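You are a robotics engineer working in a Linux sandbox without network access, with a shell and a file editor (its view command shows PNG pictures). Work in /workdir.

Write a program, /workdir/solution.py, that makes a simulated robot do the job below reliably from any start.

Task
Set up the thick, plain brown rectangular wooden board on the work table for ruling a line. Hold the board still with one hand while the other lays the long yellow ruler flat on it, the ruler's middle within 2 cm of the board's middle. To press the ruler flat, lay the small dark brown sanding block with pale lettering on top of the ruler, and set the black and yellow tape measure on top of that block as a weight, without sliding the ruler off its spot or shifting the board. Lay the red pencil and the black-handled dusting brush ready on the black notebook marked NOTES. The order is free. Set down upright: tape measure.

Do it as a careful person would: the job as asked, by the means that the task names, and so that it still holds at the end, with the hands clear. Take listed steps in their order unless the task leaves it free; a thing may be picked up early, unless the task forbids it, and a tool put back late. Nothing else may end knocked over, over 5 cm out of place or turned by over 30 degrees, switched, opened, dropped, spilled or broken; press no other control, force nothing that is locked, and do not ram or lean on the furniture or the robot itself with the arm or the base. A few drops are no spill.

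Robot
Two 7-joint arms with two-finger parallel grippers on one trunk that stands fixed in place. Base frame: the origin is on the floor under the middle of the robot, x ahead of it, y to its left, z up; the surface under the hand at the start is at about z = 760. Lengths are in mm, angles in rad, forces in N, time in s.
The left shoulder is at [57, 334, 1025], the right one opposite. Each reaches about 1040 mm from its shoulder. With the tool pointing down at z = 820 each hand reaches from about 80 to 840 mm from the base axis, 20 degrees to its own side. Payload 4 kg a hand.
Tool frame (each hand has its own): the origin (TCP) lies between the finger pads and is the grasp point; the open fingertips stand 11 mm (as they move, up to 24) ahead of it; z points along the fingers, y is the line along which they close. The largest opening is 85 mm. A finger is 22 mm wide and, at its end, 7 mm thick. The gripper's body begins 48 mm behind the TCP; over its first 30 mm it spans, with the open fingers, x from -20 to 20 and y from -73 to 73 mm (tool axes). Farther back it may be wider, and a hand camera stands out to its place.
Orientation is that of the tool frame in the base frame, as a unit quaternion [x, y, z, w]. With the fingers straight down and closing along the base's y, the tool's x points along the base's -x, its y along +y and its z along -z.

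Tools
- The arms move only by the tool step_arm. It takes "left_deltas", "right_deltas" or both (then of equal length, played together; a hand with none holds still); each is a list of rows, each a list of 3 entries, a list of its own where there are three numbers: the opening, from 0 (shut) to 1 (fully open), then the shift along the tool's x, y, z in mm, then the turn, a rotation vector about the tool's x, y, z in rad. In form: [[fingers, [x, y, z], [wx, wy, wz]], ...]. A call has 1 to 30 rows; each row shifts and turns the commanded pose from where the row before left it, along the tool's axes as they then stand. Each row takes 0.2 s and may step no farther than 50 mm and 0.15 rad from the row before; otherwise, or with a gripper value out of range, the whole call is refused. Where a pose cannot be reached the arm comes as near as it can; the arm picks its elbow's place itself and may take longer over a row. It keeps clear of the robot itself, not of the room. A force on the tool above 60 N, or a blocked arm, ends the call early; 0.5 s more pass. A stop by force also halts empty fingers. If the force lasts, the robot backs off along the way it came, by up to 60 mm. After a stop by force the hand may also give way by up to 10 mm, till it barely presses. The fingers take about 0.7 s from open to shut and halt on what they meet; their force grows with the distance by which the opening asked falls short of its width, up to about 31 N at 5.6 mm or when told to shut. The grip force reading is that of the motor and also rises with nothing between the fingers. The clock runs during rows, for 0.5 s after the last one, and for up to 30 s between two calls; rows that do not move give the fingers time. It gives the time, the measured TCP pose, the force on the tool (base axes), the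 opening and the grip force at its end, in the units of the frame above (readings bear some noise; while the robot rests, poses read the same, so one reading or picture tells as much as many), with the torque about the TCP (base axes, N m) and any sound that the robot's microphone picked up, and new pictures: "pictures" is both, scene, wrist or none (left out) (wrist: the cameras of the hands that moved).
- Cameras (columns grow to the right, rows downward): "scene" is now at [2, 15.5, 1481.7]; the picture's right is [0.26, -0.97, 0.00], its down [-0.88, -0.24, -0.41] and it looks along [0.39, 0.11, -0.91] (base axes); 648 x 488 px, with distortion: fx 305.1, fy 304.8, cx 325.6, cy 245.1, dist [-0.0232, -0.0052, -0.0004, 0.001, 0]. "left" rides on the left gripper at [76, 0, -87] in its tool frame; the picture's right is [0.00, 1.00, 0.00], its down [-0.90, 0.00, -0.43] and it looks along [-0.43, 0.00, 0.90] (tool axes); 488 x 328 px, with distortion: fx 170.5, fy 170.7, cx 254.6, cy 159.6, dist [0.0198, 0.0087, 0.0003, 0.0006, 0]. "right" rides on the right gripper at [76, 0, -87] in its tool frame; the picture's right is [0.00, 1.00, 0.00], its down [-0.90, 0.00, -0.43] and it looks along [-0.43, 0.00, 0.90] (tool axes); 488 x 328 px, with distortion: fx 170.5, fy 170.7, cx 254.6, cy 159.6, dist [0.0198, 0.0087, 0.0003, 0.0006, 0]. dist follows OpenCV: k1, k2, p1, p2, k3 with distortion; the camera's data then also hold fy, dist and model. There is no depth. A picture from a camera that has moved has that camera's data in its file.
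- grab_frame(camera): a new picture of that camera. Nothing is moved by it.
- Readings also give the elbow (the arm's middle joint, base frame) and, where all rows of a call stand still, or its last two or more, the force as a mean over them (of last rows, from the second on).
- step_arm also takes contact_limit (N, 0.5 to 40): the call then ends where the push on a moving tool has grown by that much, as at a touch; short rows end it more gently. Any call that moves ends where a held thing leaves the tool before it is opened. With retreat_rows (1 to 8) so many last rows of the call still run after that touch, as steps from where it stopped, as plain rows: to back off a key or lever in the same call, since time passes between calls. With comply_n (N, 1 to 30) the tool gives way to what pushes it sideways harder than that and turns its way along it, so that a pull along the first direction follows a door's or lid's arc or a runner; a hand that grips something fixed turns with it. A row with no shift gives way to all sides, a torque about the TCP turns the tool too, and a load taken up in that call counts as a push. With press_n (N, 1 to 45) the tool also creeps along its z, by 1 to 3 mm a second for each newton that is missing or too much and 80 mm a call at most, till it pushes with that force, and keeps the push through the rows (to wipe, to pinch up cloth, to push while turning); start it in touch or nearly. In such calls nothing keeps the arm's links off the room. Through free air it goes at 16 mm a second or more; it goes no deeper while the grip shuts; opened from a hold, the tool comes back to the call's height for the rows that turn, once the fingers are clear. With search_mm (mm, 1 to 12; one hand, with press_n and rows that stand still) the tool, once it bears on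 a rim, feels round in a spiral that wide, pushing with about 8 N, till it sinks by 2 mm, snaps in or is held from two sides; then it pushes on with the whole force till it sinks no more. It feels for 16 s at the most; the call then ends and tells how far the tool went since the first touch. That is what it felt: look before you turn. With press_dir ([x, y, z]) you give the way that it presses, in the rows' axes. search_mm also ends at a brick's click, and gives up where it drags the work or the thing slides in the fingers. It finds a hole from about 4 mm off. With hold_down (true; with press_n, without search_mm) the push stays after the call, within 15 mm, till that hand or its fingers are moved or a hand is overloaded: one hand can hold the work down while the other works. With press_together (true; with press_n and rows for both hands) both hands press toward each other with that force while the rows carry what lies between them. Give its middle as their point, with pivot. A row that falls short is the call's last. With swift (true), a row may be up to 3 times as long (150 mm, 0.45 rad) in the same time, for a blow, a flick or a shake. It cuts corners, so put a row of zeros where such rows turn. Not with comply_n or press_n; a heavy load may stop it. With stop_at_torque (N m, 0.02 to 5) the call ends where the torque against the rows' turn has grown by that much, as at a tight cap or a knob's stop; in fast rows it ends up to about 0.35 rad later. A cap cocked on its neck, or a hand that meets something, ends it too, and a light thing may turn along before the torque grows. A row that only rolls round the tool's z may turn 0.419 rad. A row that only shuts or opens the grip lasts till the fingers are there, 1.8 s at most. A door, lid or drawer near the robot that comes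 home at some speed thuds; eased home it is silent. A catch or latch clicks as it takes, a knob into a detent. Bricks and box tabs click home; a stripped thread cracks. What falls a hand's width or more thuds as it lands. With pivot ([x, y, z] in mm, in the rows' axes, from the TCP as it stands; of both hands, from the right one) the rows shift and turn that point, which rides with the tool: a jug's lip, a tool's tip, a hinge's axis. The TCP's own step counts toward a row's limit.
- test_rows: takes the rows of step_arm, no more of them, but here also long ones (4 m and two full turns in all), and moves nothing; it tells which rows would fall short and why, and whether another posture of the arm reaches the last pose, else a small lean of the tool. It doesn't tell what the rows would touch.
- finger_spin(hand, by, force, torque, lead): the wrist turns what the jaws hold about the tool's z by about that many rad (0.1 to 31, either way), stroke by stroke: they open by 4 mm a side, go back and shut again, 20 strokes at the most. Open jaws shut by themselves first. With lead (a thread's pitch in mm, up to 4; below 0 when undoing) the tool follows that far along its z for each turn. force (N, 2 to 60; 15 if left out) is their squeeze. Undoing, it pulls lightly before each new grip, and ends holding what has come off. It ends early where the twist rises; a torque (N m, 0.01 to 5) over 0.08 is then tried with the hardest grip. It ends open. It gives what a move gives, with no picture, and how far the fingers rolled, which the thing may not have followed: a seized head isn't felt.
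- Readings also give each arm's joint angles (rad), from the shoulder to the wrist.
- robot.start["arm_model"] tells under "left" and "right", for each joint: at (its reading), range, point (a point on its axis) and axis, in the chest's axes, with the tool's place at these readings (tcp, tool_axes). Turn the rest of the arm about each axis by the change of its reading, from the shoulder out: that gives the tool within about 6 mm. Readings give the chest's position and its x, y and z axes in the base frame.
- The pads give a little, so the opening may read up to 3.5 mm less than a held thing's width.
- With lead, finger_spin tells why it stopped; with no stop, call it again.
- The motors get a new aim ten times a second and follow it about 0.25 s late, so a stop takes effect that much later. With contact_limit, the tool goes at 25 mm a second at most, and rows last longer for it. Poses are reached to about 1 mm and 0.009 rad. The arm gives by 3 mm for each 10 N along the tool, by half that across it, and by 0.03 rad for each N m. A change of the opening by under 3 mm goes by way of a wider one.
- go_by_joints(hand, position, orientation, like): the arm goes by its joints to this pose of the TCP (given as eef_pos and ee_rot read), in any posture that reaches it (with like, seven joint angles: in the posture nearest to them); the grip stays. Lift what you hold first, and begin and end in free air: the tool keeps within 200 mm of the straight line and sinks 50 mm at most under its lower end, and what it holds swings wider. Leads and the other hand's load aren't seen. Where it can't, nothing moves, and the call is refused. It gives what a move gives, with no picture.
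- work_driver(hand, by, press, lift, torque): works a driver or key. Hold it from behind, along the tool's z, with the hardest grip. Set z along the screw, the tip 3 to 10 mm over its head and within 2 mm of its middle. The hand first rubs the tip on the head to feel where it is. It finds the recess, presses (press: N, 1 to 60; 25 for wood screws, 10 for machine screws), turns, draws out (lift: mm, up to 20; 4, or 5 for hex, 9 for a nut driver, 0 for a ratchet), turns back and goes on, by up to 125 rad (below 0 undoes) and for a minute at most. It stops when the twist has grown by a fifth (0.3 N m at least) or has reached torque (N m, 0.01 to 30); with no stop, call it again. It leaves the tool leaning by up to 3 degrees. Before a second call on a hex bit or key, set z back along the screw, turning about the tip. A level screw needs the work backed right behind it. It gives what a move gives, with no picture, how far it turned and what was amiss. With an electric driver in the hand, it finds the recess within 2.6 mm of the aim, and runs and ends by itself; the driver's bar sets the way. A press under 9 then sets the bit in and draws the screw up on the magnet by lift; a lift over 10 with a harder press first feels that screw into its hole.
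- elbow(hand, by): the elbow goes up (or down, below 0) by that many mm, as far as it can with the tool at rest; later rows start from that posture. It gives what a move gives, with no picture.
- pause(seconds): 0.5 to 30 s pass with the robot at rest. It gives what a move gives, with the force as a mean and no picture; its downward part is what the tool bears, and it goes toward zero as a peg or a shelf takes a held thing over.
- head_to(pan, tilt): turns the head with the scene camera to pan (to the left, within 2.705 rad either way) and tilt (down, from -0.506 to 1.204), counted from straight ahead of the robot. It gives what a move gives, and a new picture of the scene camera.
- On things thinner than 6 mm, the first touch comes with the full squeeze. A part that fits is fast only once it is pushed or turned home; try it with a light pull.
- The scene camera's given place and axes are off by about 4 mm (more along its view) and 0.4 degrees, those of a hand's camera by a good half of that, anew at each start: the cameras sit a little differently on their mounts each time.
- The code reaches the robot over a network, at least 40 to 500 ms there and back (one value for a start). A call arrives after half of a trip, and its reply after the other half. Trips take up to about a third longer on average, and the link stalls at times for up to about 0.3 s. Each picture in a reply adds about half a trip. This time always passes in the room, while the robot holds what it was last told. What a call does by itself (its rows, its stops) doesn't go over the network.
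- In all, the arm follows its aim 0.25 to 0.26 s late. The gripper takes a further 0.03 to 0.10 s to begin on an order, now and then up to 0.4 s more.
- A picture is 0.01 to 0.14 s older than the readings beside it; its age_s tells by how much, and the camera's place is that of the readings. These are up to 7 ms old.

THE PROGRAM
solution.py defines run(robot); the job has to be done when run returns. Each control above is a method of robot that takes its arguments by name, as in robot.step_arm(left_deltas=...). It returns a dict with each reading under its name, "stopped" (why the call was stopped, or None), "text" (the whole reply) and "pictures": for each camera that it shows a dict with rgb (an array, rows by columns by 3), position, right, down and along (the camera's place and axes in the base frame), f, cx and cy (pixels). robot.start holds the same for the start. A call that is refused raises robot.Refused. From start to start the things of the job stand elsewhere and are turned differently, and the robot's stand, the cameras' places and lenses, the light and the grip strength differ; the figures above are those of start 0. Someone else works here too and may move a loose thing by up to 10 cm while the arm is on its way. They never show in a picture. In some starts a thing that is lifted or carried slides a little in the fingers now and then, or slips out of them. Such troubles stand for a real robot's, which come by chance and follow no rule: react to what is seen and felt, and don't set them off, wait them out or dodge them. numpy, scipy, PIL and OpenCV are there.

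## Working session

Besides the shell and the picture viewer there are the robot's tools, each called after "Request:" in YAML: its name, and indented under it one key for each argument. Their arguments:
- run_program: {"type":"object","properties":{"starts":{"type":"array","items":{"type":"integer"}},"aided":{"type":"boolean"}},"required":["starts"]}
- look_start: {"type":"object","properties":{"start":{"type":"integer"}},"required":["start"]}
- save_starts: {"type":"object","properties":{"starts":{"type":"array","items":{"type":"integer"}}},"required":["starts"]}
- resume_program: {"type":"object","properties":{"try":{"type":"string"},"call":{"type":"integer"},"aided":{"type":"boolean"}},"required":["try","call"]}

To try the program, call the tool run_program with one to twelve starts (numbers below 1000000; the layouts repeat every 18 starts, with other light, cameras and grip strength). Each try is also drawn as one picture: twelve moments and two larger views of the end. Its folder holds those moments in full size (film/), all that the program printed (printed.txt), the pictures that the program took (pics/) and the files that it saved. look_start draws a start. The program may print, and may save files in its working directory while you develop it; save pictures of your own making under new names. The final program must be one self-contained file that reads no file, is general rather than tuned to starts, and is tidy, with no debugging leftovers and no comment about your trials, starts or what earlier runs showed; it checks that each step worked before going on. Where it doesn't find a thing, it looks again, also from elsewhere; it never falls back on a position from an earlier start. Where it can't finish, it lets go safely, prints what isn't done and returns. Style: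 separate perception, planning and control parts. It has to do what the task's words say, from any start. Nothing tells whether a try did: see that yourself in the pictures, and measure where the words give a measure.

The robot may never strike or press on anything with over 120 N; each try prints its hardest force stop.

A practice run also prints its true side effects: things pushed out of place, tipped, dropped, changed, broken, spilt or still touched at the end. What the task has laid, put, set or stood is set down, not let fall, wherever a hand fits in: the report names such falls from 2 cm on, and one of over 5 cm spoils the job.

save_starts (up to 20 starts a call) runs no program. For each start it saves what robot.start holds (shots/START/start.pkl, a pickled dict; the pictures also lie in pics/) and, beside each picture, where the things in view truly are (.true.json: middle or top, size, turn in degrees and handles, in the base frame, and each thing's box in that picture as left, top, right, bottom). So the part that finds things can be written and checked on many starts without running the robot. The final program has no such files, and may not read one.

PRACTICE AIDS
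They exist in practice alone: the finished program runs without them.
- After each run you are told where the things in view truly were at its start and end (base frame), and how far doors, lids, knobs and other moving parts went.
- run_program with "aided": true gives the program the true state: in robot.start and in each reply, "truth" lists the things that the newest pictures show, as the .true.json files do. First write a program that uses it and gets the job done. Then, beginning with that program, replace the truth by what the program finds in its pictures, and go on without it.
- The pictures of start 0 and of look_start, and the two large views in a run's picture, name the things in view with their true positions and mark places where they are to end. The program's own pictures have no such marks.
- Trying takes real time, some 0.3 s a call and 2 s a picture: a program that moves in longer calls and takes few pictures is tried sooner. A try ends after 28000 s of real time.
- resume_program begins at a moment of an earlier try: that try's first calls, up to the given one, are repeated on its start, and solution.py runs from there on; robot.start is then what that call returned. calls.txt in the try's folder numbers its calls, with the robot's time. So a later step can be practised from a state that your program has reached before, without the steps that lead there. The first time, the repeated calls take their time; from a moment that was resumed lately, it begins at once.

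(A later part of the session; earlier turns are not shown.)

```bash
cd /workdir && cat src/p3_planning.py
```

```text
# ======================================================================================
# Planning: grasps, places, the hold on the board, and paths
# ======================================================================================

COLUMN = Thing("arm's column", 110, 110, 400)
PAD_HALF_WIDTH = 11.0
RIGHTING_TILT = -0.95           # of a grasp from which the hand can swing through a right angle
FAST, CAREFUL, SLOW = (46.0, 0.14), (26.0, 0.08), (15.0, 0.04)      # the most a row shifts and turns


@dataclass(frozen=True)
class Style:
    """How a thing may be gripped and carried."""
    width: float                # between the pads, when held
    opening: float              # on the way down
    tips: float                 # height of the fingertips above its underside
    pinch: float                # height at which the pads meet it
    offsets: tuple              # places along its length
    most_tilt: float
    round: bool = False         # may be gripped at any angle about its length
    clearance: float = 17.0     # under it while it is carried
    sag: float = 0.0            # more of that over other things, as it can slide down and still be held
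    pace: tuple = CAREFUL


STYLES = {
    RULER: Style(34, 44, -2.0, 2, (0, -20, 20, -40, 40, -60, 60), 0.65, clearance=14, pace=SLOW),
    BLOCK: Style(60, 79, 0.8, 7, (0, -15, 15, -30, 30), 0.9, clearance=21),
    TAPE: Style(32, 58, 14, 34, (0,), 0.9, clearance=13, sag=14),
    TOPPLED: Style(72, FULL_OPENING, 3.0, 20, (0,), 0.6),
    PENCIL: Style(8, 26, 0.4, 4, (0, -20, 20, -40, 40, -60, 60), 0.8),
    BRUSH: Style(20, 40, 2.0, 12, (0, -15, 15, -30, 30, -45, 45), 0.95, round=True),
}


@dataclass(frozen=True)
class Grasp:
    """How a hand holds a thing: its turn against the thing's length, its lean, its offset."""
    hand: str
    thing: Thing
    turn: float
    tilt: float
    roll: float
    along: float
    slid: float = 0.0           # how far the thing may hang lower than it was gripped

    def aim(self, spot):
        """The hand's aim while the held thing is at this spot."""
        style = STYLES[self.thing]
        aim = np.array([0, 0, 0, spot.yaw + self.turn, self.tilt, self.roll])
        x, _, z = tool_axes(aim).T
        aim[2] = spot.base + style.tips + self.tip_depth(style.width)
        ahead = (aim[2] - spot.base - style.pinch) / -z[2]
        ahead = min(ahead, tip_length(style.width) - 2)
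        aside = (spot.base + style.pinch - aim[2] - ahead * z[2]) / x[2] if abs(x[2]) > 0.05 else 0
        pinch = ahead * z + np.clip(aside, -8, 8) * x
        aim[:2] = spot.to_base([self.along, 0]) - pinch[:2]
        return shifted(aim, self.slid * UP)

    def righting(self, spot):
        """The aims that swing the toppled tape measure upright about its hub; at the last it is on its foot."""
        start, hub = self.aim(spot), np.array([*spot.xy, spot.base + TOPPLED.height / 2])
        aims = np.tile(start, (10, 1))
        aims[:, 4] += np.minimum(np.arange(10) / 8, 1) * np.pi / 2
        aims[:, :3] = hub - tool_axes(aims) @ ((hub - start[:3]) @ tool_axes(start))
        aims[:, 2] += TAPE_HUB[2] - TOPPLED.height / 2
        aims[:-1, 2] += 14
        return aims

    def resembles(self, other):
        return ((self.hand, self.thing, self.turn, self.along) == (other.hand, other.thing, other.turn, other.along)
                and abs(self.tilt - other.tilt) < 0.2)

    def tip_depth(self, opening):
        """How far the fingers' lowest corner is below the TCP at an opening."""
        x, y, z = np.abs(tool_axes([0, 0, 0, 0, self.tilt, self.roll])[2])
        return tip_length(opening) * z + PAD_HALF_WIDTH * x + (opening / 2 + 7) * y

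    def spot(self, aim):
        """Where the held thing is while the hand is at this aim."""
        at_origin = Spot(self.thing, np.zeros(2), aim[3] - self.turn, 0.0)
        shift = aim[:3] - self.aim(at_origin)[:3]
        return replace(at_origin, xy=shift[:2], base=shift[2])


@dataclass(frozen=True, eq=False)
class Transfer:
    """A way to take a thing elsewhere."""
    cost: float
    grasp: Grasp
    target: Spot
    hold: np.ndarray = None     # the aim at which the other hand presses on the board meanwhile
    rights: bool = False        # stands the toppled tape measure up instead, where it is


def fingertip_aims(points, height):
    """The aims at which the closed fingertips rest on points at a height, and the cost of their lean."""
    leans = [(0, 0)] + [pair for a in (-0.6, -0.45, -0.3, 0.3, 0.45, 0.6) for pair in ((a, 0), (0, a))]
    aims = np.array([[*xy, height, heading, *lean] for xy, heading, lean
                     in product(points, np.arange(12) * np.pi / 6, leans)])
    axes = tool_axes(aims)
    aims[:, :3] -= tip_length(0) * axes[:, :, 2]
    aims[:, 2] += PAD_HALF_WIDTH * np.abs(axes[:, 2, 0]) + 7 * np.abs(axes[:, 2, 1])
    return aims, np.abs(aims[:, 4]) + 1.5 * np.abs(aims[:, 5])


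@dataclass(frozen=True, eq=False)
class Planner:
    """Chooses grasps and places by cost: little lean, far from limits, clear of other things."""
    arms: dict
    spots: dict
    terrain: Terrain
    failed: list = field(default_factory=list)      # transfers that were blocked

    def obstacles(self, *leave_out):
        columns = [Spot(COLUMN, arm.shoulder[:2], 0.0) for arm in self.arms.values()]
        return columns + [spot for thing, spot in self.spots.items() if thing not in leave_out]

    def intrusion(self, hand, aims):
        """A cost for an arm coming near the other one at its rest."""
        other, wrist = self.arms[OTHER[hand]], hand_spheres(0)[-3:]
        gaps = sphere_gaps(self.arms[hand].spheres(aims, wrist), other.spheres(other.rest_aim(), wrist))
        return np.maximum(0, 40 - gaps) / 10

    def aim_costs(self, hand, aims, opening, obstacles):
        """The cost of each aim: the arm's strain, and its nearness to things and to the other arm."""
        aims = np.asarray(aims, float)
        costs = self.arms[hand].strain(aims)
        able = np.isfinite(costs)
        if able.any():
            spheres = hand_spheres(opening)
            centres = place_spheres(aims[able], spheres)[..., :3]
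            gaps = np.min([spot.distance(centres) for spot in obstacles], 0) - spheres[:, 3]
            heights = centres[..., 2] - spheres[:, 3] - TABLE_Z
            sunk = np.maximum(0, self.terrain.solid[self.terrain.index(centres[..., :2])] - heights)
            costs[able] += (np.maximum(0, 10 - gaps.min(1)) ** 2 / 25 + sunk[:, 12:].mean(1) / 30
                            + np.maximum(0, 28 - heights[:, 12:].min(1)) ** 2 / 100 + self.intrusion(hand, aims[able]))
        return costs

    def grasp_options(self, spot, hands):
        """The feasible grasps of a thing with their costs, cheapest first."""
        style, options = STYLES[spot.thing], []
        tilts = [t for t in np.arange(-12, 7) * 0.08 if abs(t) <= style.most_tilt]
        rolls = (0, -0.15, 0.15, -0.3, 0.3) if style.round else (0,)
        for hand in hands:
            grasps = [Grasp(hand, spot.thing, *values) for values in product((0, np.pi), tilts, rolls, style.offsets)]
            costs = self.aim_costs(hand, [g.aim(spot) for g in grasps], style.opening, self.obstacles(spot.thing))
            options += [(cost + 1.5 * abs(g.tilt) + 5 * abs(g.roll) + abs(g.along) / 30
                         + 0.4 * sum(g.resembles(other.grasp) for other in self.failed), g)
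                        for cost, g in zip(costs, grasps) if np.isfinite(cost)]
        return sorted(options, key=lambda option: option[0])

    def place_options(self, grasp, spot, targets):
        """The feasible ones of the (cost, spot) targets for a thing held at a spot, cheapest first."""
        if not targets:
            return []
        arm = self.arms[grasp.hand]
        below = [thing for thing, other in self.spots.items() if other.top <= targets[0][1].base + 1]
        aims = np.array([grasp.aim(target) for _, target in targets])
        costs = self.aim_costs(grasp.hand, aims, STYLES[grasp.thing].opening, self.obstacles(grasp.thing, *below))
        costs += np.abs(arm.unwound(aims)[:, 3] - arm.unwound(grasp.aim(spot))[3]) * grasp.thing.length / 700
        options = [(cost + extra, target) for cost, (extra, target) in zip(costs, targets) if np.isfinite(cost)]
        return sorted(options, key=lambda option: option[0])

    def transfers(self, thing, targets, hands=HANDS, count=8):
        """The best ways to take a thing to one of the targets, cheapest first."""
        spot, best = self.spots[thing], []
        for pick_cost, grasp in self.grasp_options(spot, hands):
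            if len(best) >= count and pick_cost > best[count - 1].cost:
                break
            best += [Transfer(pick_cost + place_cost, grasp, target)
                     for place_cost, target in self.place_options(grasp, spot, targets)[:2]]
            best.sort(key=lambda transfer: transfer.cost)
        return best[:count]

    def crowding(self, spot, room, more=()):
        """A cost for a thing lying nearer than room to others that stand higher than its base."""
        outline = np.vstack([spot.outline(step=10), spot.xy])
        gaps = [other.level_distance(outline).min() for other in [*self.obstacles(spot.thing), *more]
                if other.top > spot.base + 1]
        gap = min(gaps, default=np.inf)
        return 3 * max(0, 1 - gap / room) ** 2 + (50 if gap < 6 else 0)

    def targets(self, thing):
        """The spots at which the job would have a thing, with their costs."""
        below, targets = self.spots[GOES_ON[thing]], []
        for turn in np.arange(24) * np.pi / 12:
            spot, askew = Spot(thing, below.xy, below.yaw + turn, below.top), abs(wrap(turn, np.pi))
            if below.thing is not NOTEBOOK:
                targets.append((1.5 * askew + self.crowding(spot, 60), spot))
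                continue
            for across in (-45, -27, 0, 27, 45):        # leaves room for a second thing
                beside = replace(spot, xy=spot.to_base([0, across]))
                overhang = max(0, below.level_distance(beside.outline()).max() + 8)
                cost = overhang / 6 + askew / 2 + abs(abs(across) - 27) / 25 + self.crowding(beside, 35)
                targets.append((cost, beside))
        return targets

    def parking(self, thing, near, keep_clear=()):
        """Spots on the bare table where a thing is out of the way and that are easy to get to, with their costs."""
        targets, terrain = [], self.terrain
        free = (cv2.dilate(terrain.heights(), terrain.disc(30)) == 0) & (terrain.depth(terrain.cells) > 35)
        for *offset, yaw in product(*[np.arange(-480, 481, 40)] * 2, np.arange(8) * np.pi / 4):
            spot = Spot(thing, near + offset, yaw)
            if free[terrain.index(spot.outline(step=20))].all():
                barred = 1 - free[terrain.index(np.linspace(near, spot.xy, 12))].mean()
                cost = np.hypot(*offset) / 200 + 5 * barred + 3 * self.crowding(spot, 90, keep_clear)
                if thing is TOPPLED:
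                    cost += min(arm.swing_strain(spot) for arm in self.arms.values())
                targets.append((cost, spot))
        return sorted(targets, key=lambda target: target[0])[:150]

    def holds(self, hand, target):
        """The aims at which a hand can press on the board beside a ruler's target, with their costs."""
        board, arm = self.spots[BOARD], self.arms[hand]
        rulers = [self.spots[RULER], target]
        points = board.to_base(list(product((-80, -55, -28, 0, 28, 55, 80), (-43, -22, 0, 22, 43))))
        points = points[(np.minimum(*(ruler.level_distance(points) for ruler in rulers)) > 20)
                        & (self.terrain.depth(points) > 20)]
        if not len(points):
            return [], []
        aims, costs = fingertip_aims(points, board.top)
        lifted = [replace(ruler, base=ruler.base + 35) for ruler in rulers]
        costs += self.aim_costs(hand, aims, 0, self.obstacles(BOARD, RULER) + lifted)
        wrists, coming = arm.shoulder + arm.to_wrist(aims), rulers[0].xy - board.xy
        costs += (np.maximum(0, 220 - wrists[:, 0]) / 100
                  + (aims[:, :2] - board.xy) @ coming / (np.linalg.norm(coming) + 50) / 150)
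        for other in self.failed:
            if other.hold is not None and other.grasp.hand != hand:
                costs += 0.4 * (np.linalg.norm(arm.to_wrist(aims) - arm.to_wrist(other.hold), axis=1) < 60)
        return aims[costs < 5], costs[costs < 5]

    def with_hold(self, transfer):
        """The transfer, with the best aims at which the free hand can press on the board meanwhile."""
        grasp, arm, holder = transfer.grasp, self.arms[transfer.grasp.hand], self.arms[OTHER[transfer.grasp.hand]]
        aims, costs = self.holds(holder.hand, transfer.target)
        if not len(aims):
            return []
        pick, place = (arm.unwound(grasp.aim(end)) for end in (self.spots[RULER], transfer.target))
        low = [shifted(aim, height * UP) for aim, height in product((pick, place), (0, 60))]
        high = [aim for goal in (arm.overlook(pick, self.spots[RULER]), arm.rest_aim())
                for aim in arm.route(arm.overlook(place, self.spots[BOARD]), goal)[:9:2]]
        laying = np.vstack([*arm.spheres(low, hand_spheres(STYLES[RULER].opening)[8:]),
                            *arm.spheres(high, hand_spheres(FULL_OPENING)[8:])])
        gaps = sphere_gaps(holder.spheres(aims, hand_spheres(0)[8:]), laying)
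        costs += np.where(gaps > 20, np.maximum(0, 60 - gaps) ** 2 / 400, np.inf)
        return [replace(transfer, cost=transfer.cost + costs[i], hold=aims[i])
                for i in np.argsort(costs)[:2] if np.isfinite(costs[i])]

    def layings(self):
        """The ways to lay the ruler while the other hand holds the board, cheapest first."""
        transfers = [held for hand in HANDS for transfer in self.transfers(RULER, self.targets(RULER), [hand])
                     for held in self.with_hold(transfer)]
        return sorted(transfers, key=lambda transfer: transfer.cost)

    def rehearse(self, transfer):
        """The cost of a transfer with that of the height of its way, and the spots that its thing passes."""
        grasp = transfer.grasp
        start = self.arms[grasp.hand].unwound(grasp.aim(self.spots[grasp.thing]))
        passed = [grasp.spot(aim) for aim in LowPath(self, grasp, start, transfer.target, transfer.hold).waypoints()]
        return transfer.cost + max(spot.base - TABLE_Z for spot in passed) / 20, passed[::6] + [transfer.target]

    def clearings(self, layings):
        """The ways to put the tall tape measure aside, if the ruler is much easier to lay without it."""
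        without = replace(self, spots={thing: spot for thing, spot in self.spots.items() if thing is not TAPE})
        for easiest in without.layings()[:1]:
            cost, passed = without.rehearse(easiest)
            if not layings or self.rehearse(layings[0])[0] > cost + 1:
                block = self.spots[BLOCK]
                passed += [replace(block, xy=xy) for xy in np.linspace(block.xy, easiest.target.xy, 10)]
                return self.transfers(TAPE, self.parking(TAPE, self.spots[TAPE].xy, passed))
        return []

    def rightings(self, spot):
        """The ways to stand the toppled tape measure up at a spot on the table, cheapest first."""
        ways = []
        for hand, arm in self.arms.items():
            grasp = Grasp(hand, TOPPLED, 0, RIGHTING_TILT, 0, 0)
            aims = [grasp.aim(spot), *grasp.righting(spot)]
            cost = arm.swing_strain(spot) + self.aim_costs(hand, aims, FULL_OPENING, self.obstacles(TOPPLED)).max()
            cost += 2 * sum(other.grasp == grasp and other.target.shift_from(spot) < 30 for other in self.failed)
            if cost < 3 and spot.base == TABLE_Z:
                ways.append(Transfer(cost, grasp, spot, rights=True))
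        return sorted(ways, key=lambda transfer: transfer.cost)

    def plans(self, thing, to_its_place):
        """The transfers that get a thing on toward its place, best first, and then those that put it aside."""
        if thing is TOPPLED:
            yield from self.rightings(self.spots[thing])
        elif to_its_place and thing is RULER:
            layings = self.layings()
            yield from self.clearings(layings) + layings
        elif to_its_place:
            yield from self.transfers(thing, self.targets(thing))
        aside = self.parking(thing, self.spots[foundation(thing)].xy)
        if thing is TOPPLED:
            aside = [(cost + way.cost, spot) for cost, spot in aside for way in self.rightings(spot)[:1]
                     if spot.shift_from(self.spots[thing]) > 30]
        yield from self.transfers(thing, aside)

    def drag(self, thing):
        """The hand, aim and shift with which closed fingertips best draw a thing away from its neighbours."""
        spot = self.spots[thing]

        def crowding_after(shift):
            outline = spot.outline(step=10) + shift
            gaps = np.min([other.level_distance(outline) for other in self.obstacles(thing)], 0)
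            gaps = np.where(self.terrain.solid[self.terrain.index(outline)] > 0, 0, gaps)
            return (np.maximum(0, 60 - np.minimum(gaps, 40 + self.terrain.depth(outline))) ** 2).mean()

        shift = np.append(min(45 * direction(np.arange(24) * np.pi / 12), key=crowding_after), 0)
        aims, leans = fingertip_aims(spot.to_base([(along, 0) for along in STYLES[thing].offsets]), spot.top)
        costs = {hand: leans + sum(self.aim_costs(hand, aims + [*part * shift, 0, 0, 0], 0, self.obstacles(thing))
                                   for part in (0, 1)) for hand in HANDS}
        hand = min(HANDS, key=lambda hand: costs[hand].min())
        return hand, aims[costs[hand].argmin()], shift

    def ways(self, transfer):
        """The main aims through which a transfer takes each hand that has a part in it."""
        hand, spot = transfer.grasp.hand, self.spots[transfer.grasp.thing]
        arm, other = self.arms[hand], self.arms[OTHER[hand]]
        pick, place = (arm.unwound(transfer.grasp.aim(end)) for end in (spot, transfer.target))
        onward = arm.unwound(transfer.grasp.righting(spot)) if transfer.rights else arm.route(pick, place)
        ways = {hand: [arm.overlook(pick, spot), pick, *onward]}
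        if transfer.hold is not None:
            hold = other.unwound(transfer.hold)
            ways[other.hand] = [other.plumb_overlook(hold[3], self.spots[BOARD]), shifted(hold, 40 * UP), hold]
        return ways

    def viewpoints(self, spot, present):
        """The (hand, aim) from which a hand's camera sees a spot, easiest first from the present aims."""
        options = []
        for (hand, arm), turn, tilt in product(self.arms.items(), np.arange(4) * np.pi / 2, (0, -0.3, -0.6)):
            aim = arm.unwound([*spot.xy, spot.base + 24, spot.yaw + turn, tilt, 0])
            overlook = arm.overlook(aim, spot)
            astray = np.linalg.norm(np.cross(overlook[:3] - aim[:3], tool_axes(aim)[:, 2]))
            way = np.linalg.norm((overlook - present[hand])[:4] * [1, 1, 1, 150])
            twist = max(0, abs(arm.twist(overlook)) - 2)
            cost = astray / 60 + abs(tilt) + way / 800 + 5 * twist + self.intrusion(hand, overlook)
            options.append((cost, hand, overlook))
        return [option[1:] for option in sorted(options, key=lambda option: option[0])[:6]]


class LowPath:
    """Finds a way for a held thing that stays just above the table, so that a slip does no harm."""
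    GRID, TURN_STEP, ROOM = 20.0, 0.2, 260.0    # of the search, and how far it looks to the sides
    MARGIN, WIDE_MARGIN = 10.0, 34.0            # that must be kept, and that is kept if possible

    def __init__(self, planner, grasp, start, target, hold=None):
        self.arm, self.terrain, self.style = planner.arms[grasp.hand], planner.terrain, STYLES[grasp.thing]
        self.start, self.goal = np.array(start), self.arm.unwound(grasp.aim(target))
        self.holder = None if hold is None else planner.arms[OTHER[grasp.hand]].spheres(hold, hand_spheres(0))
        self.lever = max(grasp.thing.length / 2, 80)
        self.lowest = self.goal[2] - target.base + TABLE_Z + self.style.clearance
        outline = np.vstack([target.xy, target.outline(step=20)])
        underside = np.column_stack([outline, np.full(len(outline), target.base)]) - self.goal[:3]
        self.probes = np.vstack([np.column_stack([underside @ tool_axes(self.goal), np.zeros(len(outline))]),
                                 hand_spheres(self.style.width)])       # the first is the thing's middle
        heights = self.terrain.heights()
        for aim in (self.start, self.goal):
            self.clear_around(heights, aim)
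        for spot in planner.obstacles(grasp.thing):
            covered = spot.level_distance(self.terrain.cells) < self.terrain.CELL / 2
            heights[covered] = np.maximum(heights[covered], spot.top - TABLE_Z)
        heights[heights > 0] += self.style.sag
        self.last = shifted(self.goal, (self.style.clearance + self.style.sag * (target.base > TABLE_Z)) * UP)
        self.reaches = np.ceil(self.probes[:, 3] / self.terrain.CELL).astype(int)
        self.maps = {margin: np.array([cv2.dilate(heights, self.terrain.disc(reach * self.terrain.CELL + margin))
                                       for reach in range(self.reaches.max() + 1)])
                     for margin in (self.MARGIN, self.WIDE_MARGIN)}

    def clear_around(self, heights, aim):
        """Caps the terrain's bounds where the hand and its thing are known to fit."""
        for *xy, z, radius in place_spheres(aim, self.probes):
            under = np.linalg.norm(self.terrain.cells - xy, axis=-1) < radius + self.MARGIN + 18
            heights[under] = np.minimum(heights[under], max(0, z - radius - TABLE_Z))

    def aims_at(self, states, margin):
        """The lowest aims at states (x, y, heading) at which all is clear by a margin."""
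        aims = np.tile(self.goal, (len(states), 1))
        aims[:, [0, 1, 3]], aims[:, 2] = states, 0
        centres = place_spheres(aims, self.probes)
        ground = self.maps[margin][(self.reaches, *self.terrain.index(centres[..., :2]))]
        aims[:, 2] = TABLE_Z + self.style.clearance + (ground + self.probes[:, 3] - centres[..., 2]).max(1)
        return aims

    def costs(self, states):
        """For each state the cost of a millimetre of way, and the hand's height."""
        aims, wide = (self.aims_at(states, margin) for margin in (self.MARGIN, self.WIDE_MARGIN))
        spheres = self.arm.spheres(aims, self.probes)
        inside = self.terrain.depth(spheres[:, 0, :2])
        costs = (1 + np.maximum(0, aims[:, 2] - self.lowest) / 14 + (wide[:, 2] - aims[:, 2]) / 50
                 + np.clip(75 - inside, 0, None) ** 2 / 500 + np.minimum(2 * self.arm.strain(aims), 500))
        if self.holder is not None:
            costs += np.maximum(0, 30 - sphere_gaps(spheres, self.holder)) ** 2 / 30
        return costs, aims[:, 2]

    def cheapest_states(self):
        """The cheapest way through a grid of states, from the start to the goal."""
        start, goal = self.start[[0, 1, 3]], self.goal[[0, 1, 3]]
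        axes = [start[i] + self.GRID * np.arange((min(0, goal[i] - start[i]) - self.ROOM) // self.GRID,
                                                 (max(0, goal[i] - start[i]) + self.ROOM) // self.GRID) for i in (0, 1)]
        axes.append(np.linspace(start[2], goal[2], int(abs(goal[2] - start[2]) / self.TURN_STEP) + 2))
        states = np.stack(np.meshgrid(*axes, indexing="ij"), -1)
        numbers, states = np.arange(states.size // 3).reshape(states.shape[:3]), states.reshape(-1, 3)
        costs, heights = np.concatenate([self.costs(states[i:i + 1500]) for i in range(0, len(states), 1500)], 1)
        pairs = []
        for step in product((-1, 0, 1), (-1, 0, 1), (0, 1)):
            here, there = ([slice(max(0, sign * s), n + min(0, sign * s)) for s, n in zip(step, numbers.shape)]
                           for sign in (-1, 1))
            pairs.append([numbers[tuple(here)].ravel(), numbers[tuple(there)].ravel()])
        a, b = np.concatenate(pairs, 1)
        scale = np.array([1, 1, self.lever])
        weights = (np.linalg.norm((states[a] - states[b]) * scale, axis=1) * (costs[a] + costs[b]) / 2
                   + np.abs(heights[a] - heights[b]) + 1e-3)
        first, last = (np.linalg.norm((states - end) * scale, axis=1).argmin() for end in (start, goal))
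        _, before = dijkstra(csr_matrix((weights, (a, b))), indices=first, return_predecessors=True)
        way = [last]
        while before[way[-1]] >= 0:
            way.append(before[way[-1]])
        return np.vstack([start, states[way[-2:0:-1]], goal])

    def waypoints(self):
        """Aims straight up from the start, smoothly across, and down to just above the goal."""
        states = self.cheapest_states()
        marks = np.append(0, np.cumsum(np.linalg.norm(np.diff(states, axis=0) * [1, 1, self.lever], axis=1) + 1e-6))
        at = np.linspace(0, marks[-1], int(marks[-1] / 5) + 2)
        states = np.column_stack([np.interp(at, marks, column) for column in states.T])
        states = gaussian_filter1d(np.pad(states, ((12, 12), (0, 0)), "reflect", reflect_type="odd"), 3, axis=0)[12:-12]
        aims = self.aims_at(states, self.MARGIN)
        aims[:, 2] = (aims[:, 2] - 0.7 * np.maximum(0, np.abs(at[:, None] - at) - 8)).max(1)
        return [*aims, self.last]
```

```bash
cd /workdir && sed -n 108,150p runs/034_start1006/calls.txt | cut -c1-220; ls runs/034_start1006; grep -n "" runs/034_start1006/log.txt | sed -n 1,400p | grep -n -i -E "block|stop" | cut -c1-220 | head -50
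```

```text
108 250.5 s grab_frame
109 254.5 s step_arm
110 256.1 s step_arm
111 256.5 s test_rows
112 259.8 s step_arm
113 260.1 s grab_frame
114 262.0 s step_arm
115 262.2 s grab_frame
116 265.0 s step_arm
117 267.8 s step_arm
118 268.8 s step_arm
119 270.8 s step_arm
120 275.9 s step_arm
121 278.0 s step_arm
122 279.8 s step_arm
123 281.4 s step_arm
124 281.7 s test_rows
125 283.5 s step_arm
126 283.8 s grab_frame
127 284.6 s test_rows
128 286.6 s step_arm
129 286.9 s grab_frame
130 289.0 s step_arm
131 289.3 s grab_frame
132 293.2 s step_arm
133 295.0 s step_arm
134 295.3 s test_rows
135 297.1 s step_arm
136 297.3 s grab_frame
137 303.0 s step_arm
138 308.1 s step_arm
139 308.4 s grab_frame
140 311.2 s step_arm
141 313.4 s step_arm
142 318.2 s step_arm
143 321.5 s step_arm
144 326.9 s step_arm
145 328.6 s step_arm
146 329.0 s test_rows
147 331.7 s step_arm
148 332.0 s grab_frame
149 337.2 s step_arm
150 337.5 s test_rows
calls.txt
dev.pkl
film
film.png
log.txt
pics
printed.txt
solution.py
67:67:[ 181.2 #70] STOP step_arm stopped in row 10 (left hand): the held thing left the tool; the commanded pose is now the measured one
94:94:[ 256.1 #102] PLAN sanding block 0.8 right [ 3.14 -0.32  0.    0.  ] to [371. 130.] 90 793.0 hold None
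102:102:[ 278.0 #112] STOP step_arm stopped in row 6 (right hand): the held thing left the tool; the commanded pose is now the measured one
105:105:[ 279.8 #113] PRINT Setback: the sanding block slipped out of the fingers.
106:106:[ 281.4 #114] FIND sanding block
109:109:[ 283.5 #116] PLAN sanding block 2.0 right [ 3.14  0.24  0.   30.  ] to [371. 130.] 90 793.0 hold None
115:115:[ 293.2 #121] PRINT Setback: the fingers met the sanding block.
116:116:[ 295.0 #122] FIND sanding block
124:124:[ 328.6 #133] FIND sanding block
127:127:[ 337.2 #136] PLAN sanding block 0.9 right [3.14 0.   0.   0.  ] to [371. 130.] 90 793.0 hold None
133:133:[ 353.7 #144] STOP step_arm stopped in row 1 (right hand): the force on the tool passed its limit at 60 N (the readings are from after the stop); the commanded pose is now the me
136:136:[ 355.4 #145] PRINT Setback: the fingers did not close on the sanding block.
137:137:[ 357.7 #146] FIND sanding block
143:143:[ 382.5 #156] FIND sanding block
149:149:[ 409.0 #166] FIND sanding block
152:152:[ 417.7 #169] PLAN sanding block 0.3 left [3.14 0.   0.   0.  ] to [371. 130.] 270 793.0 hold None
```

```bash
cd /workdir && sed -n 330,609p src/p2_perception.py
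```

```text
            corners = spot.corners(margin)
            if ((corners - self.position) @ self.matrix[2]).min() > 5:
                cv2.fillConvexPoly(hidden, cv2.convexHull(self.project(corners).round().astype(np.int32)), 1)
        return hidden > 0


class Finder:
    """Searches one view for one thing."""

    def __init__(self, view, thing, hiding=(), grounds=(open_ground,)):
        self.view, self.thing, self.look = view, thing, LOOKS[thing]
        self.features = np.where(view.hidden_by(hiding)[..., None], np.float32(np.nan), view.features)
        wider = replace(thing, length=thing.length + 26, width=thing.width + 22)
        ring = Spot(wider, np.zeros(2), 0.0).outline(step=thing.length / 5)
        heights = (0, thing.height) if thing.height > 25 else (thing.height / 2,)
        probes = np.stack([np.column_stack([ring, np.full(len(ring), z)]) for z in heights], 1)
        self.around = Part(patch(lambda f: np.max([ground(f) for ground in grounds], 0)), probes, 2.0)

    def parts(self, slack, xy):
        """The thing's parts and its surroundings, with no less slack than a pixel covers there."""
        return self.look.parts(max(slack, 1.2 * self.view.pixel_size(xy))) + [self.around]

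    def judge(self, poses, base, parts):
        """For each pose (x, y, yaw): how well the parts match, and the share of them in view."""
        chunks = [self.judge_few(poses[i:i + 8000], base, parts) for i in range(0, len(poses), 8000)]
        return np.concatenate(chunks, 1)

    def judge_few(self, poses, base, parts):
        turns = Rotation.from_rotvec(poses[:, 2:] * UP).as_matrix()
        origins = np.column_stack([poses[:, :2], np.full(len(poses), base)]) - self.view.position
        matrices = (self.view.matrix @ np.dstack([turns, origins])).astype(np.float32)
        total, seen, weights = 0.0, 0.0, 0.0
        for part in parts:
            probes = part.probes.reshape(-1, 3)
            u, v, depth = np.moveaxis(matrices @ np.float32([*probes.T, np.ones(len(probes))]), 1, 0)
            depth = np.maximum(depth, 1e-3)
            features = self.view.sample(self.features, u / depth, v / depth)
            evidence = part.cue(features.reshape(len(poses), *part.probes.shape[:2], 4))
            counts = np.ones(evidence.shape)
            if part.normals is not None:
                eye = -np.einsum("nij,ni->nj", turns, origins)[:, None] - part.probes[:, 0]
                counts = ramp((eye * part.normals).sum(-1) / np.linalg.norm(eye, axis=-1), 0.1, 0.3) + 1e-6
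            weight, count = part.weight * counts.max(1), counts.sum(1)
            total += weight * np.log(merit((np.nan_to_num(evidence, nan=NEUTRAL) * counts).sum(1) / count))
            seen += weight * (np.isfinite(evidence) * counts).sum(1) / count
            weights += weight
        return np.array([np.exp(total / weights), seen / weights])

    def check(self, spot):
        """How well a spot matches, allowing for another camera's error."""
        score, seen = self.judge(np.array([[*spot.xy, spot.yaw]]), spot.base, self.parts(7.0, spot.xy))[:, 0]
        return Sighting(spot, score, seen)

    def refine(self, spot):
        """The best match near a spot."""
        pose, arm = np.array([*spot.xy, spot.yaw]), self.thing.length / 2
        grid = np.array(list(product(np.linspace(-1, 1, 7), repeat=3))) / [1, 1, arm]
        for span, slack in ((1.5 * self.look.step, 5.0), (6.0, 3.5), (4.0, 2.5), (3.0, 2.5)):
            poses = pose + span * grid @ Rotation.from_rotvec(-pose[2] * UP).as_matrix()
            scores, seen = self.judge(poses, spot.base, self.parts(slack, pose[:2]))
            shares = np.exp((scores - scores.max()) / 0.015)
            pose = shares @ poses / shares.sum()
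        return Sighting(replace(spot, xy=pose[:2], yaw=pose[2]), scores.max(), seen[scores.argmax()])

    def search(self, centre, radius, base, allowed=None, count=4):
        """The best few matches with their middles in a circle, best first."""
        step, parts = self.look.step, self.parts(0.8 * self.look.step, centre)
        offsets = np.stack(np.meshgrid(*[np.arange(-radius, radius, step)] * 2), -1).reshape(-1, 2)
        middles = centre + offsets[np.hypot(*offsets.T) < radius]
        middles = middles[allowed(middles)] if allowed else middles
        if not len(middles):
            return []

        def turned(number):
            yaws = np.arange(number) * self.thing.period / number
            return np.column_stack([np.repeat(middles, number, 0), np.tile(yaws, len(middles))])

        if len(middles) > 4000:
            around = replace(self.around.thinned(), weight=parts[0].weight)
            scores, seen = self.judge(turned(6), base, [parts[0], around])
            middles = middles[np.argsort(-(scores * seen).reshape(-1, 6).max(1))[:4000]]
        poses = turned(int(self.thing.period * self.thing.length / 2 / step))
        scores = self.judge(poses, base, [part.thinned() for part in parts])[0]
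        poses = poses[np.argsort(-scores)[:5000]]
        scores, found = self.judge(poses, base, parts)[0], []
        for _ in range(count):
            best = poses[scores.argmax()]
            found.append(self.refine(Spot(self.thing, best[:2], best[2], base)))
            alike = np.abs(wrap(poses[:, 2] - best[2], self.thing.period)) < 0.5
            scores[alike & (np.hypot(*(poses[:, :2] - best[:2]).T) < 25)] = 0
        return sorted(found, key=lambda sighting: -sighting.score)


class Terrain:
    """The table's edges, and how high the other things on it can be at most, in cells."""
    CELL, CORNER, SHAPE = 8.0, np.array([-200.0, -1000.0]), (200, 275)
    TALLEST = 135.0             # of things that are not part of the job
    CLOTH = 60.0                # of what is pale or hidden, until a view shows bare wood there

    def __init__(self, view, spots):
        self.cells = self.CORNER + self.CELL * np.stack(np.indices(self.SHAPE), -1)
        wood = self.on_table_plane(view, table_wood(view.features) > 0.5)
        self.normals, self.offsets = self.edges(self.cells[wood], np.array([spot.xy for spot in spots]))
        self.on_table = self.depth(self.cells) > 14
        self.doubtful = self.on_table.copy()
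        self.clear_up(view, spots)
        reddish = (view.features[..., GREEN] < 0.8) & (view.features[..., LIGHT] > -0.6)
        cluttered = (open_ground(view.features) < 0.5) & ~reddish & ~view.hidden_by(spots, 12)
        harmless = self.without_specks(~self.on_table_plane(view, cluttered) | ~self.on_table)
        self.solid, eye = np.zeros(self.SHAPE, np.float32), view.position - TABLE_Z * UP
        for height in np.arange(0, self.TALLEST, 15):
            behind = eye[:2] + (self.cells - eye[:2]) * eye[2] / (eye[2] - height)
            self.solid[~harmless & ~harmless[self.index(behind)]] = height + 15
        beyond = self.cells @ self.normals.T - self.offsets
        own_side = self.offsets.argmin()
        self.solid[(beyond.max(-1) > 30) & (beyond[..., own_side] < 0)] = self.TALLEST

    @staticmethod
    def edges(wood, middles):
        """The normals and offsets of the rectangle around the things at which the wood ends most sharply."""
        marks = np.arange(-2000, 2000, 4.0)

        def edge_across(normal):
            slope = gaussian_filter1d(np.histogram(wood @ normal, marks)[0].astype(float), 2, order=1)
            slope[marks[1:] < (middles @ normal).max()] = np.inf
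            return slope.min(), marks[slope.argmin()] + 2

        normals = direction(np.radians(np.arange(0, 90, 0.5)[:, None] + [0, 90, 180, 270]))
        found = np.array([[edge_across(normal) for normal in four] for four in normals])
        best = found[..., 0].sum(1).argmin()
        return normals[best], found[best, :, 1]

    def depth(self, xy):
        """How far inside the table's edges points lie."""
        return (self.offsets - xy @ self.normals.T).min(-1)

    def index(self, xy):
        cells = np.rint((xy - self.CORNER) / self.CELL).astype(int)
        return tuple(np.moveaxis(np.clip(cells, 0, np.array(self.SHAPE) - 1), -1, 0))

    def disc(self, radius):
        return cv2.getStructuringElement(cv2.MORPH_ELLIPSE, (2 * round(radius / self.CELL) + 1,) * 2)

    def on_table_plane(self, view, mask):
        pixels = view.project(np.dstack([self.cells, np.full(self.SHAPE, TABLE_Z)]))
        return view.sample(np.float32(mask), pixels[..., 0], pixels[..., 1]) > 0.5

    def without_specks(self, mask):
        closed = cv2.morphologyEx(np.uint8(mask), cv2.MORPH_CLOSE, self.disc(8))
        return cv2.morphologyEx(closed, cv2.MORPH_OPEN, self.disc(16)) > 0

    def clear_up(self, view, spots):
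        """Removes the doubt where a view shows bare wood or the things of the job."""
        bare = self.on_table_plane(view, (table_wood(view.features) > 0.5) | view.hidden_by(spots, 12))
        self.doubtful &= ~self.without_specks(bare | ~self.doubtful)

    def heights(self):
        return np.maximum(self.solid, np.float32(self.CLOTH) * self.doubtful)


TOP_COLOURS = {BOARD: light_wood, NOTEBOOK: grey, RULER: yellow, BLOCK: dark_wood}   # of what can bear things


class Scene:
    """Where the things of the job are believed to lie, kept up to date from views."""
    NEARBY = 150.0              # how far from its last spot a thing is looked for first

    def __init__(self):
        self.spots = {}
        self.refuted = []       # spots at which a close look did not show the thing
        self.terrain = None     # known after the first survey

    def others(self, thing):
        return [spot for other, spot in self.spots.items() if other not in (thing, OTHER_FORM.get(thing))]

    def riders(self, thing):
        """The things that lie on a thing or on each other above it, lowest first."""
        pile = [self.spots[thing]] if thing in self.spots else []
        for spot in sorted(self.others(thing), key=lambda spot: spot.base):
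            if any(abs(spot.base - lower.top) < 1 and lower.level_distance(spot.outline(step=10)).min() < 0
                   for lower in pile):
                pile.append(spot)
        return [spot.thing for spot in pile[1:]]

    def in_place(self, thing):
        """Whether a thing lies where the job wants it, with some room for the error of seeing."""
        spot, below = self.spots.get(thing), self.spots.get(GOES_ON.get(thing))
        if not spot or not below or abs(spot.base - below.top) > 1:
            return False
        along, across = np.abs(below.to_local(spot.xy))
        leeway = 4 * bool(self.riders(thing))
        if thing is RULER:
            return np.hypot(along, across) < 12 + leeway
        if thing is BLOCK:
            return along < 45 and across < 9 + leeway and self.in_place(RULER)
        if thing is TAPE:
            return along < 25 and across < 13 and self.in_place(BLOCK)
        return below.level_distance(spot.xy) < -18 and below.level_distance(spot.outline()).max() < 22

    def supports(self, thing):
        """The spots of the things on which a thing could lie."""
        riders = self.riders(thing)
        return [spot for spot in self.others(thing)
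                if thing not in (BOARD, NOTEBOOK) and spot.thing in TOP_COLOURS and spot.thing not in riders]

    def level(self, thing, xy):
        """The height at which a thing would lie with its middle at these points."""
        level = np.full(np.shape(xy)[:-1], TABLE_Z)
        for support in self.supports(thing):
            level = np.where(support.level_distance(xy) < 0, np.maximum(level, support.top), level)
        return level

    def has_room(self, thing, base, xy):
        """Whether a thing could lie at a height with its middle at these points."""
        room = self.level(thing, xy) == base
        if self.terrain:
            room &= self.terrain.depth(xy) > -15
        for other in self.others(thing):
            if other.thing not in TOP_COLOURS and other.base == base > TABLE_Z:
                room &= other.level_distance(xy) > thing.width / 2 - 12
        return room

    def finder(self, view, thing, base, held):
        """A finder for a thing at a height: higher things hide it, its supports lie around it."""
        supports = self.supports(thing)
        pile = [lower for lower, upper in product(supports, repeat=2)
                if abs(upper.top - base) < 1 and lower.top <= upper.top and lower.level_distance(upper.xy) < 0]
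        hiding = [spot for spot in self.others(thing) if spot.top > base + thing.height]
        return Finder(view, thing, [*hiding, *held], [open_ground] + [TOP_COLOURS[spot.thing] for spot in pile])

    def sightings(self, view, thing, centre, radius, held=()):
        """The places in a circle where a view may show a thing, on the table or on other things."""
        found = []
        for base in {TABLE_Z, *(support.top for support in self.supports(thing))}:
            finder = self.finder(view, thing, base, held)
            found += finder.search(centre, radius, base, partial(self.has_room, thing, base))
        return found

    def settle(self, spot):
        """Takes a spot as a thing's new one; what lies on the thing goes along."""
        self.spots.pop(OTHER_FORM.get(spot.thing), None)
        old = self.spots.get(spot.thing)
        if old:
            spot = replace(spot, yaw=old.yaw + wrap(spot.yaw - old.yaw, spot.thing.period))
            for rider in self.riders(spot.thing):
                self.spots[rider] = self.spots[rider].carried(old, spot)
        self.spots[spot.thing] = spot

    def following(self, spot, base):
        """Where a spot is now that was chosen on a thing's earlier spot (or, with None, on the table)."""
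        return spot.carried(base, self.spots[base.thing]) if base else spot

    def unmoved(self, view, thing, held=()):
        """The sighting of a thing at its last spot."""
        return self.finder(view, thing, self.spots[thing].base, held).check(self.spots[thing])

    def nearby(self, view, thing, held=()):
        """The best sighting of a thing near its last spot, which stands if a partial view agrees with it."""
        old, same = self.spots[thing], self.unmoved(view, thing, held)
        found = self.sightings(view, thing, old.xy, self.NEARBY, held)
        if thing is TOPPLED:        # being nearly round, it shows its turn well only in some views
            kept = self.finder(view, thing, old.base, held).refine(old)
            found = [kept, *(sighting for sighting in found if sighting.score > kept.score + 0.05)]
        best = max(found, default=same, key=lambda sighting: sighting.score - sighting.spot.shift_from(old) / 5000)
        return same if same.seen < 0.78 and same.fit > min(best.fit, 1) - 0.06 else best

    def in_any_form(self, view, thing):
        """The like, allowing for the tape measure having toppled over or been stood up."""
        found = [self.nearby(view, thing)]
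        if thing in OTHER_FORM:
            found += self.sightings(view, OTHER_FORM[thing], self.spots[thing].xy, self.NEARBY)
        return max(found, key=lambda sighting: sighting.score)

    def anywhere(self, view, thing):
        """The best sighting of a thing within the hands' reach; refuted spots count for less."""
        def worth(sighting):
            return sighting.score - 0.12 * sum(spot.thing is thing and spot.level_distance(sighting.spot.xy) < 25
                                               for spot in self.refuted)
        best = max(self.sightings(view, thing, np.array([450.0, 50.0]), 800), key=worth)
        return replace(best, score=worth(best))
```

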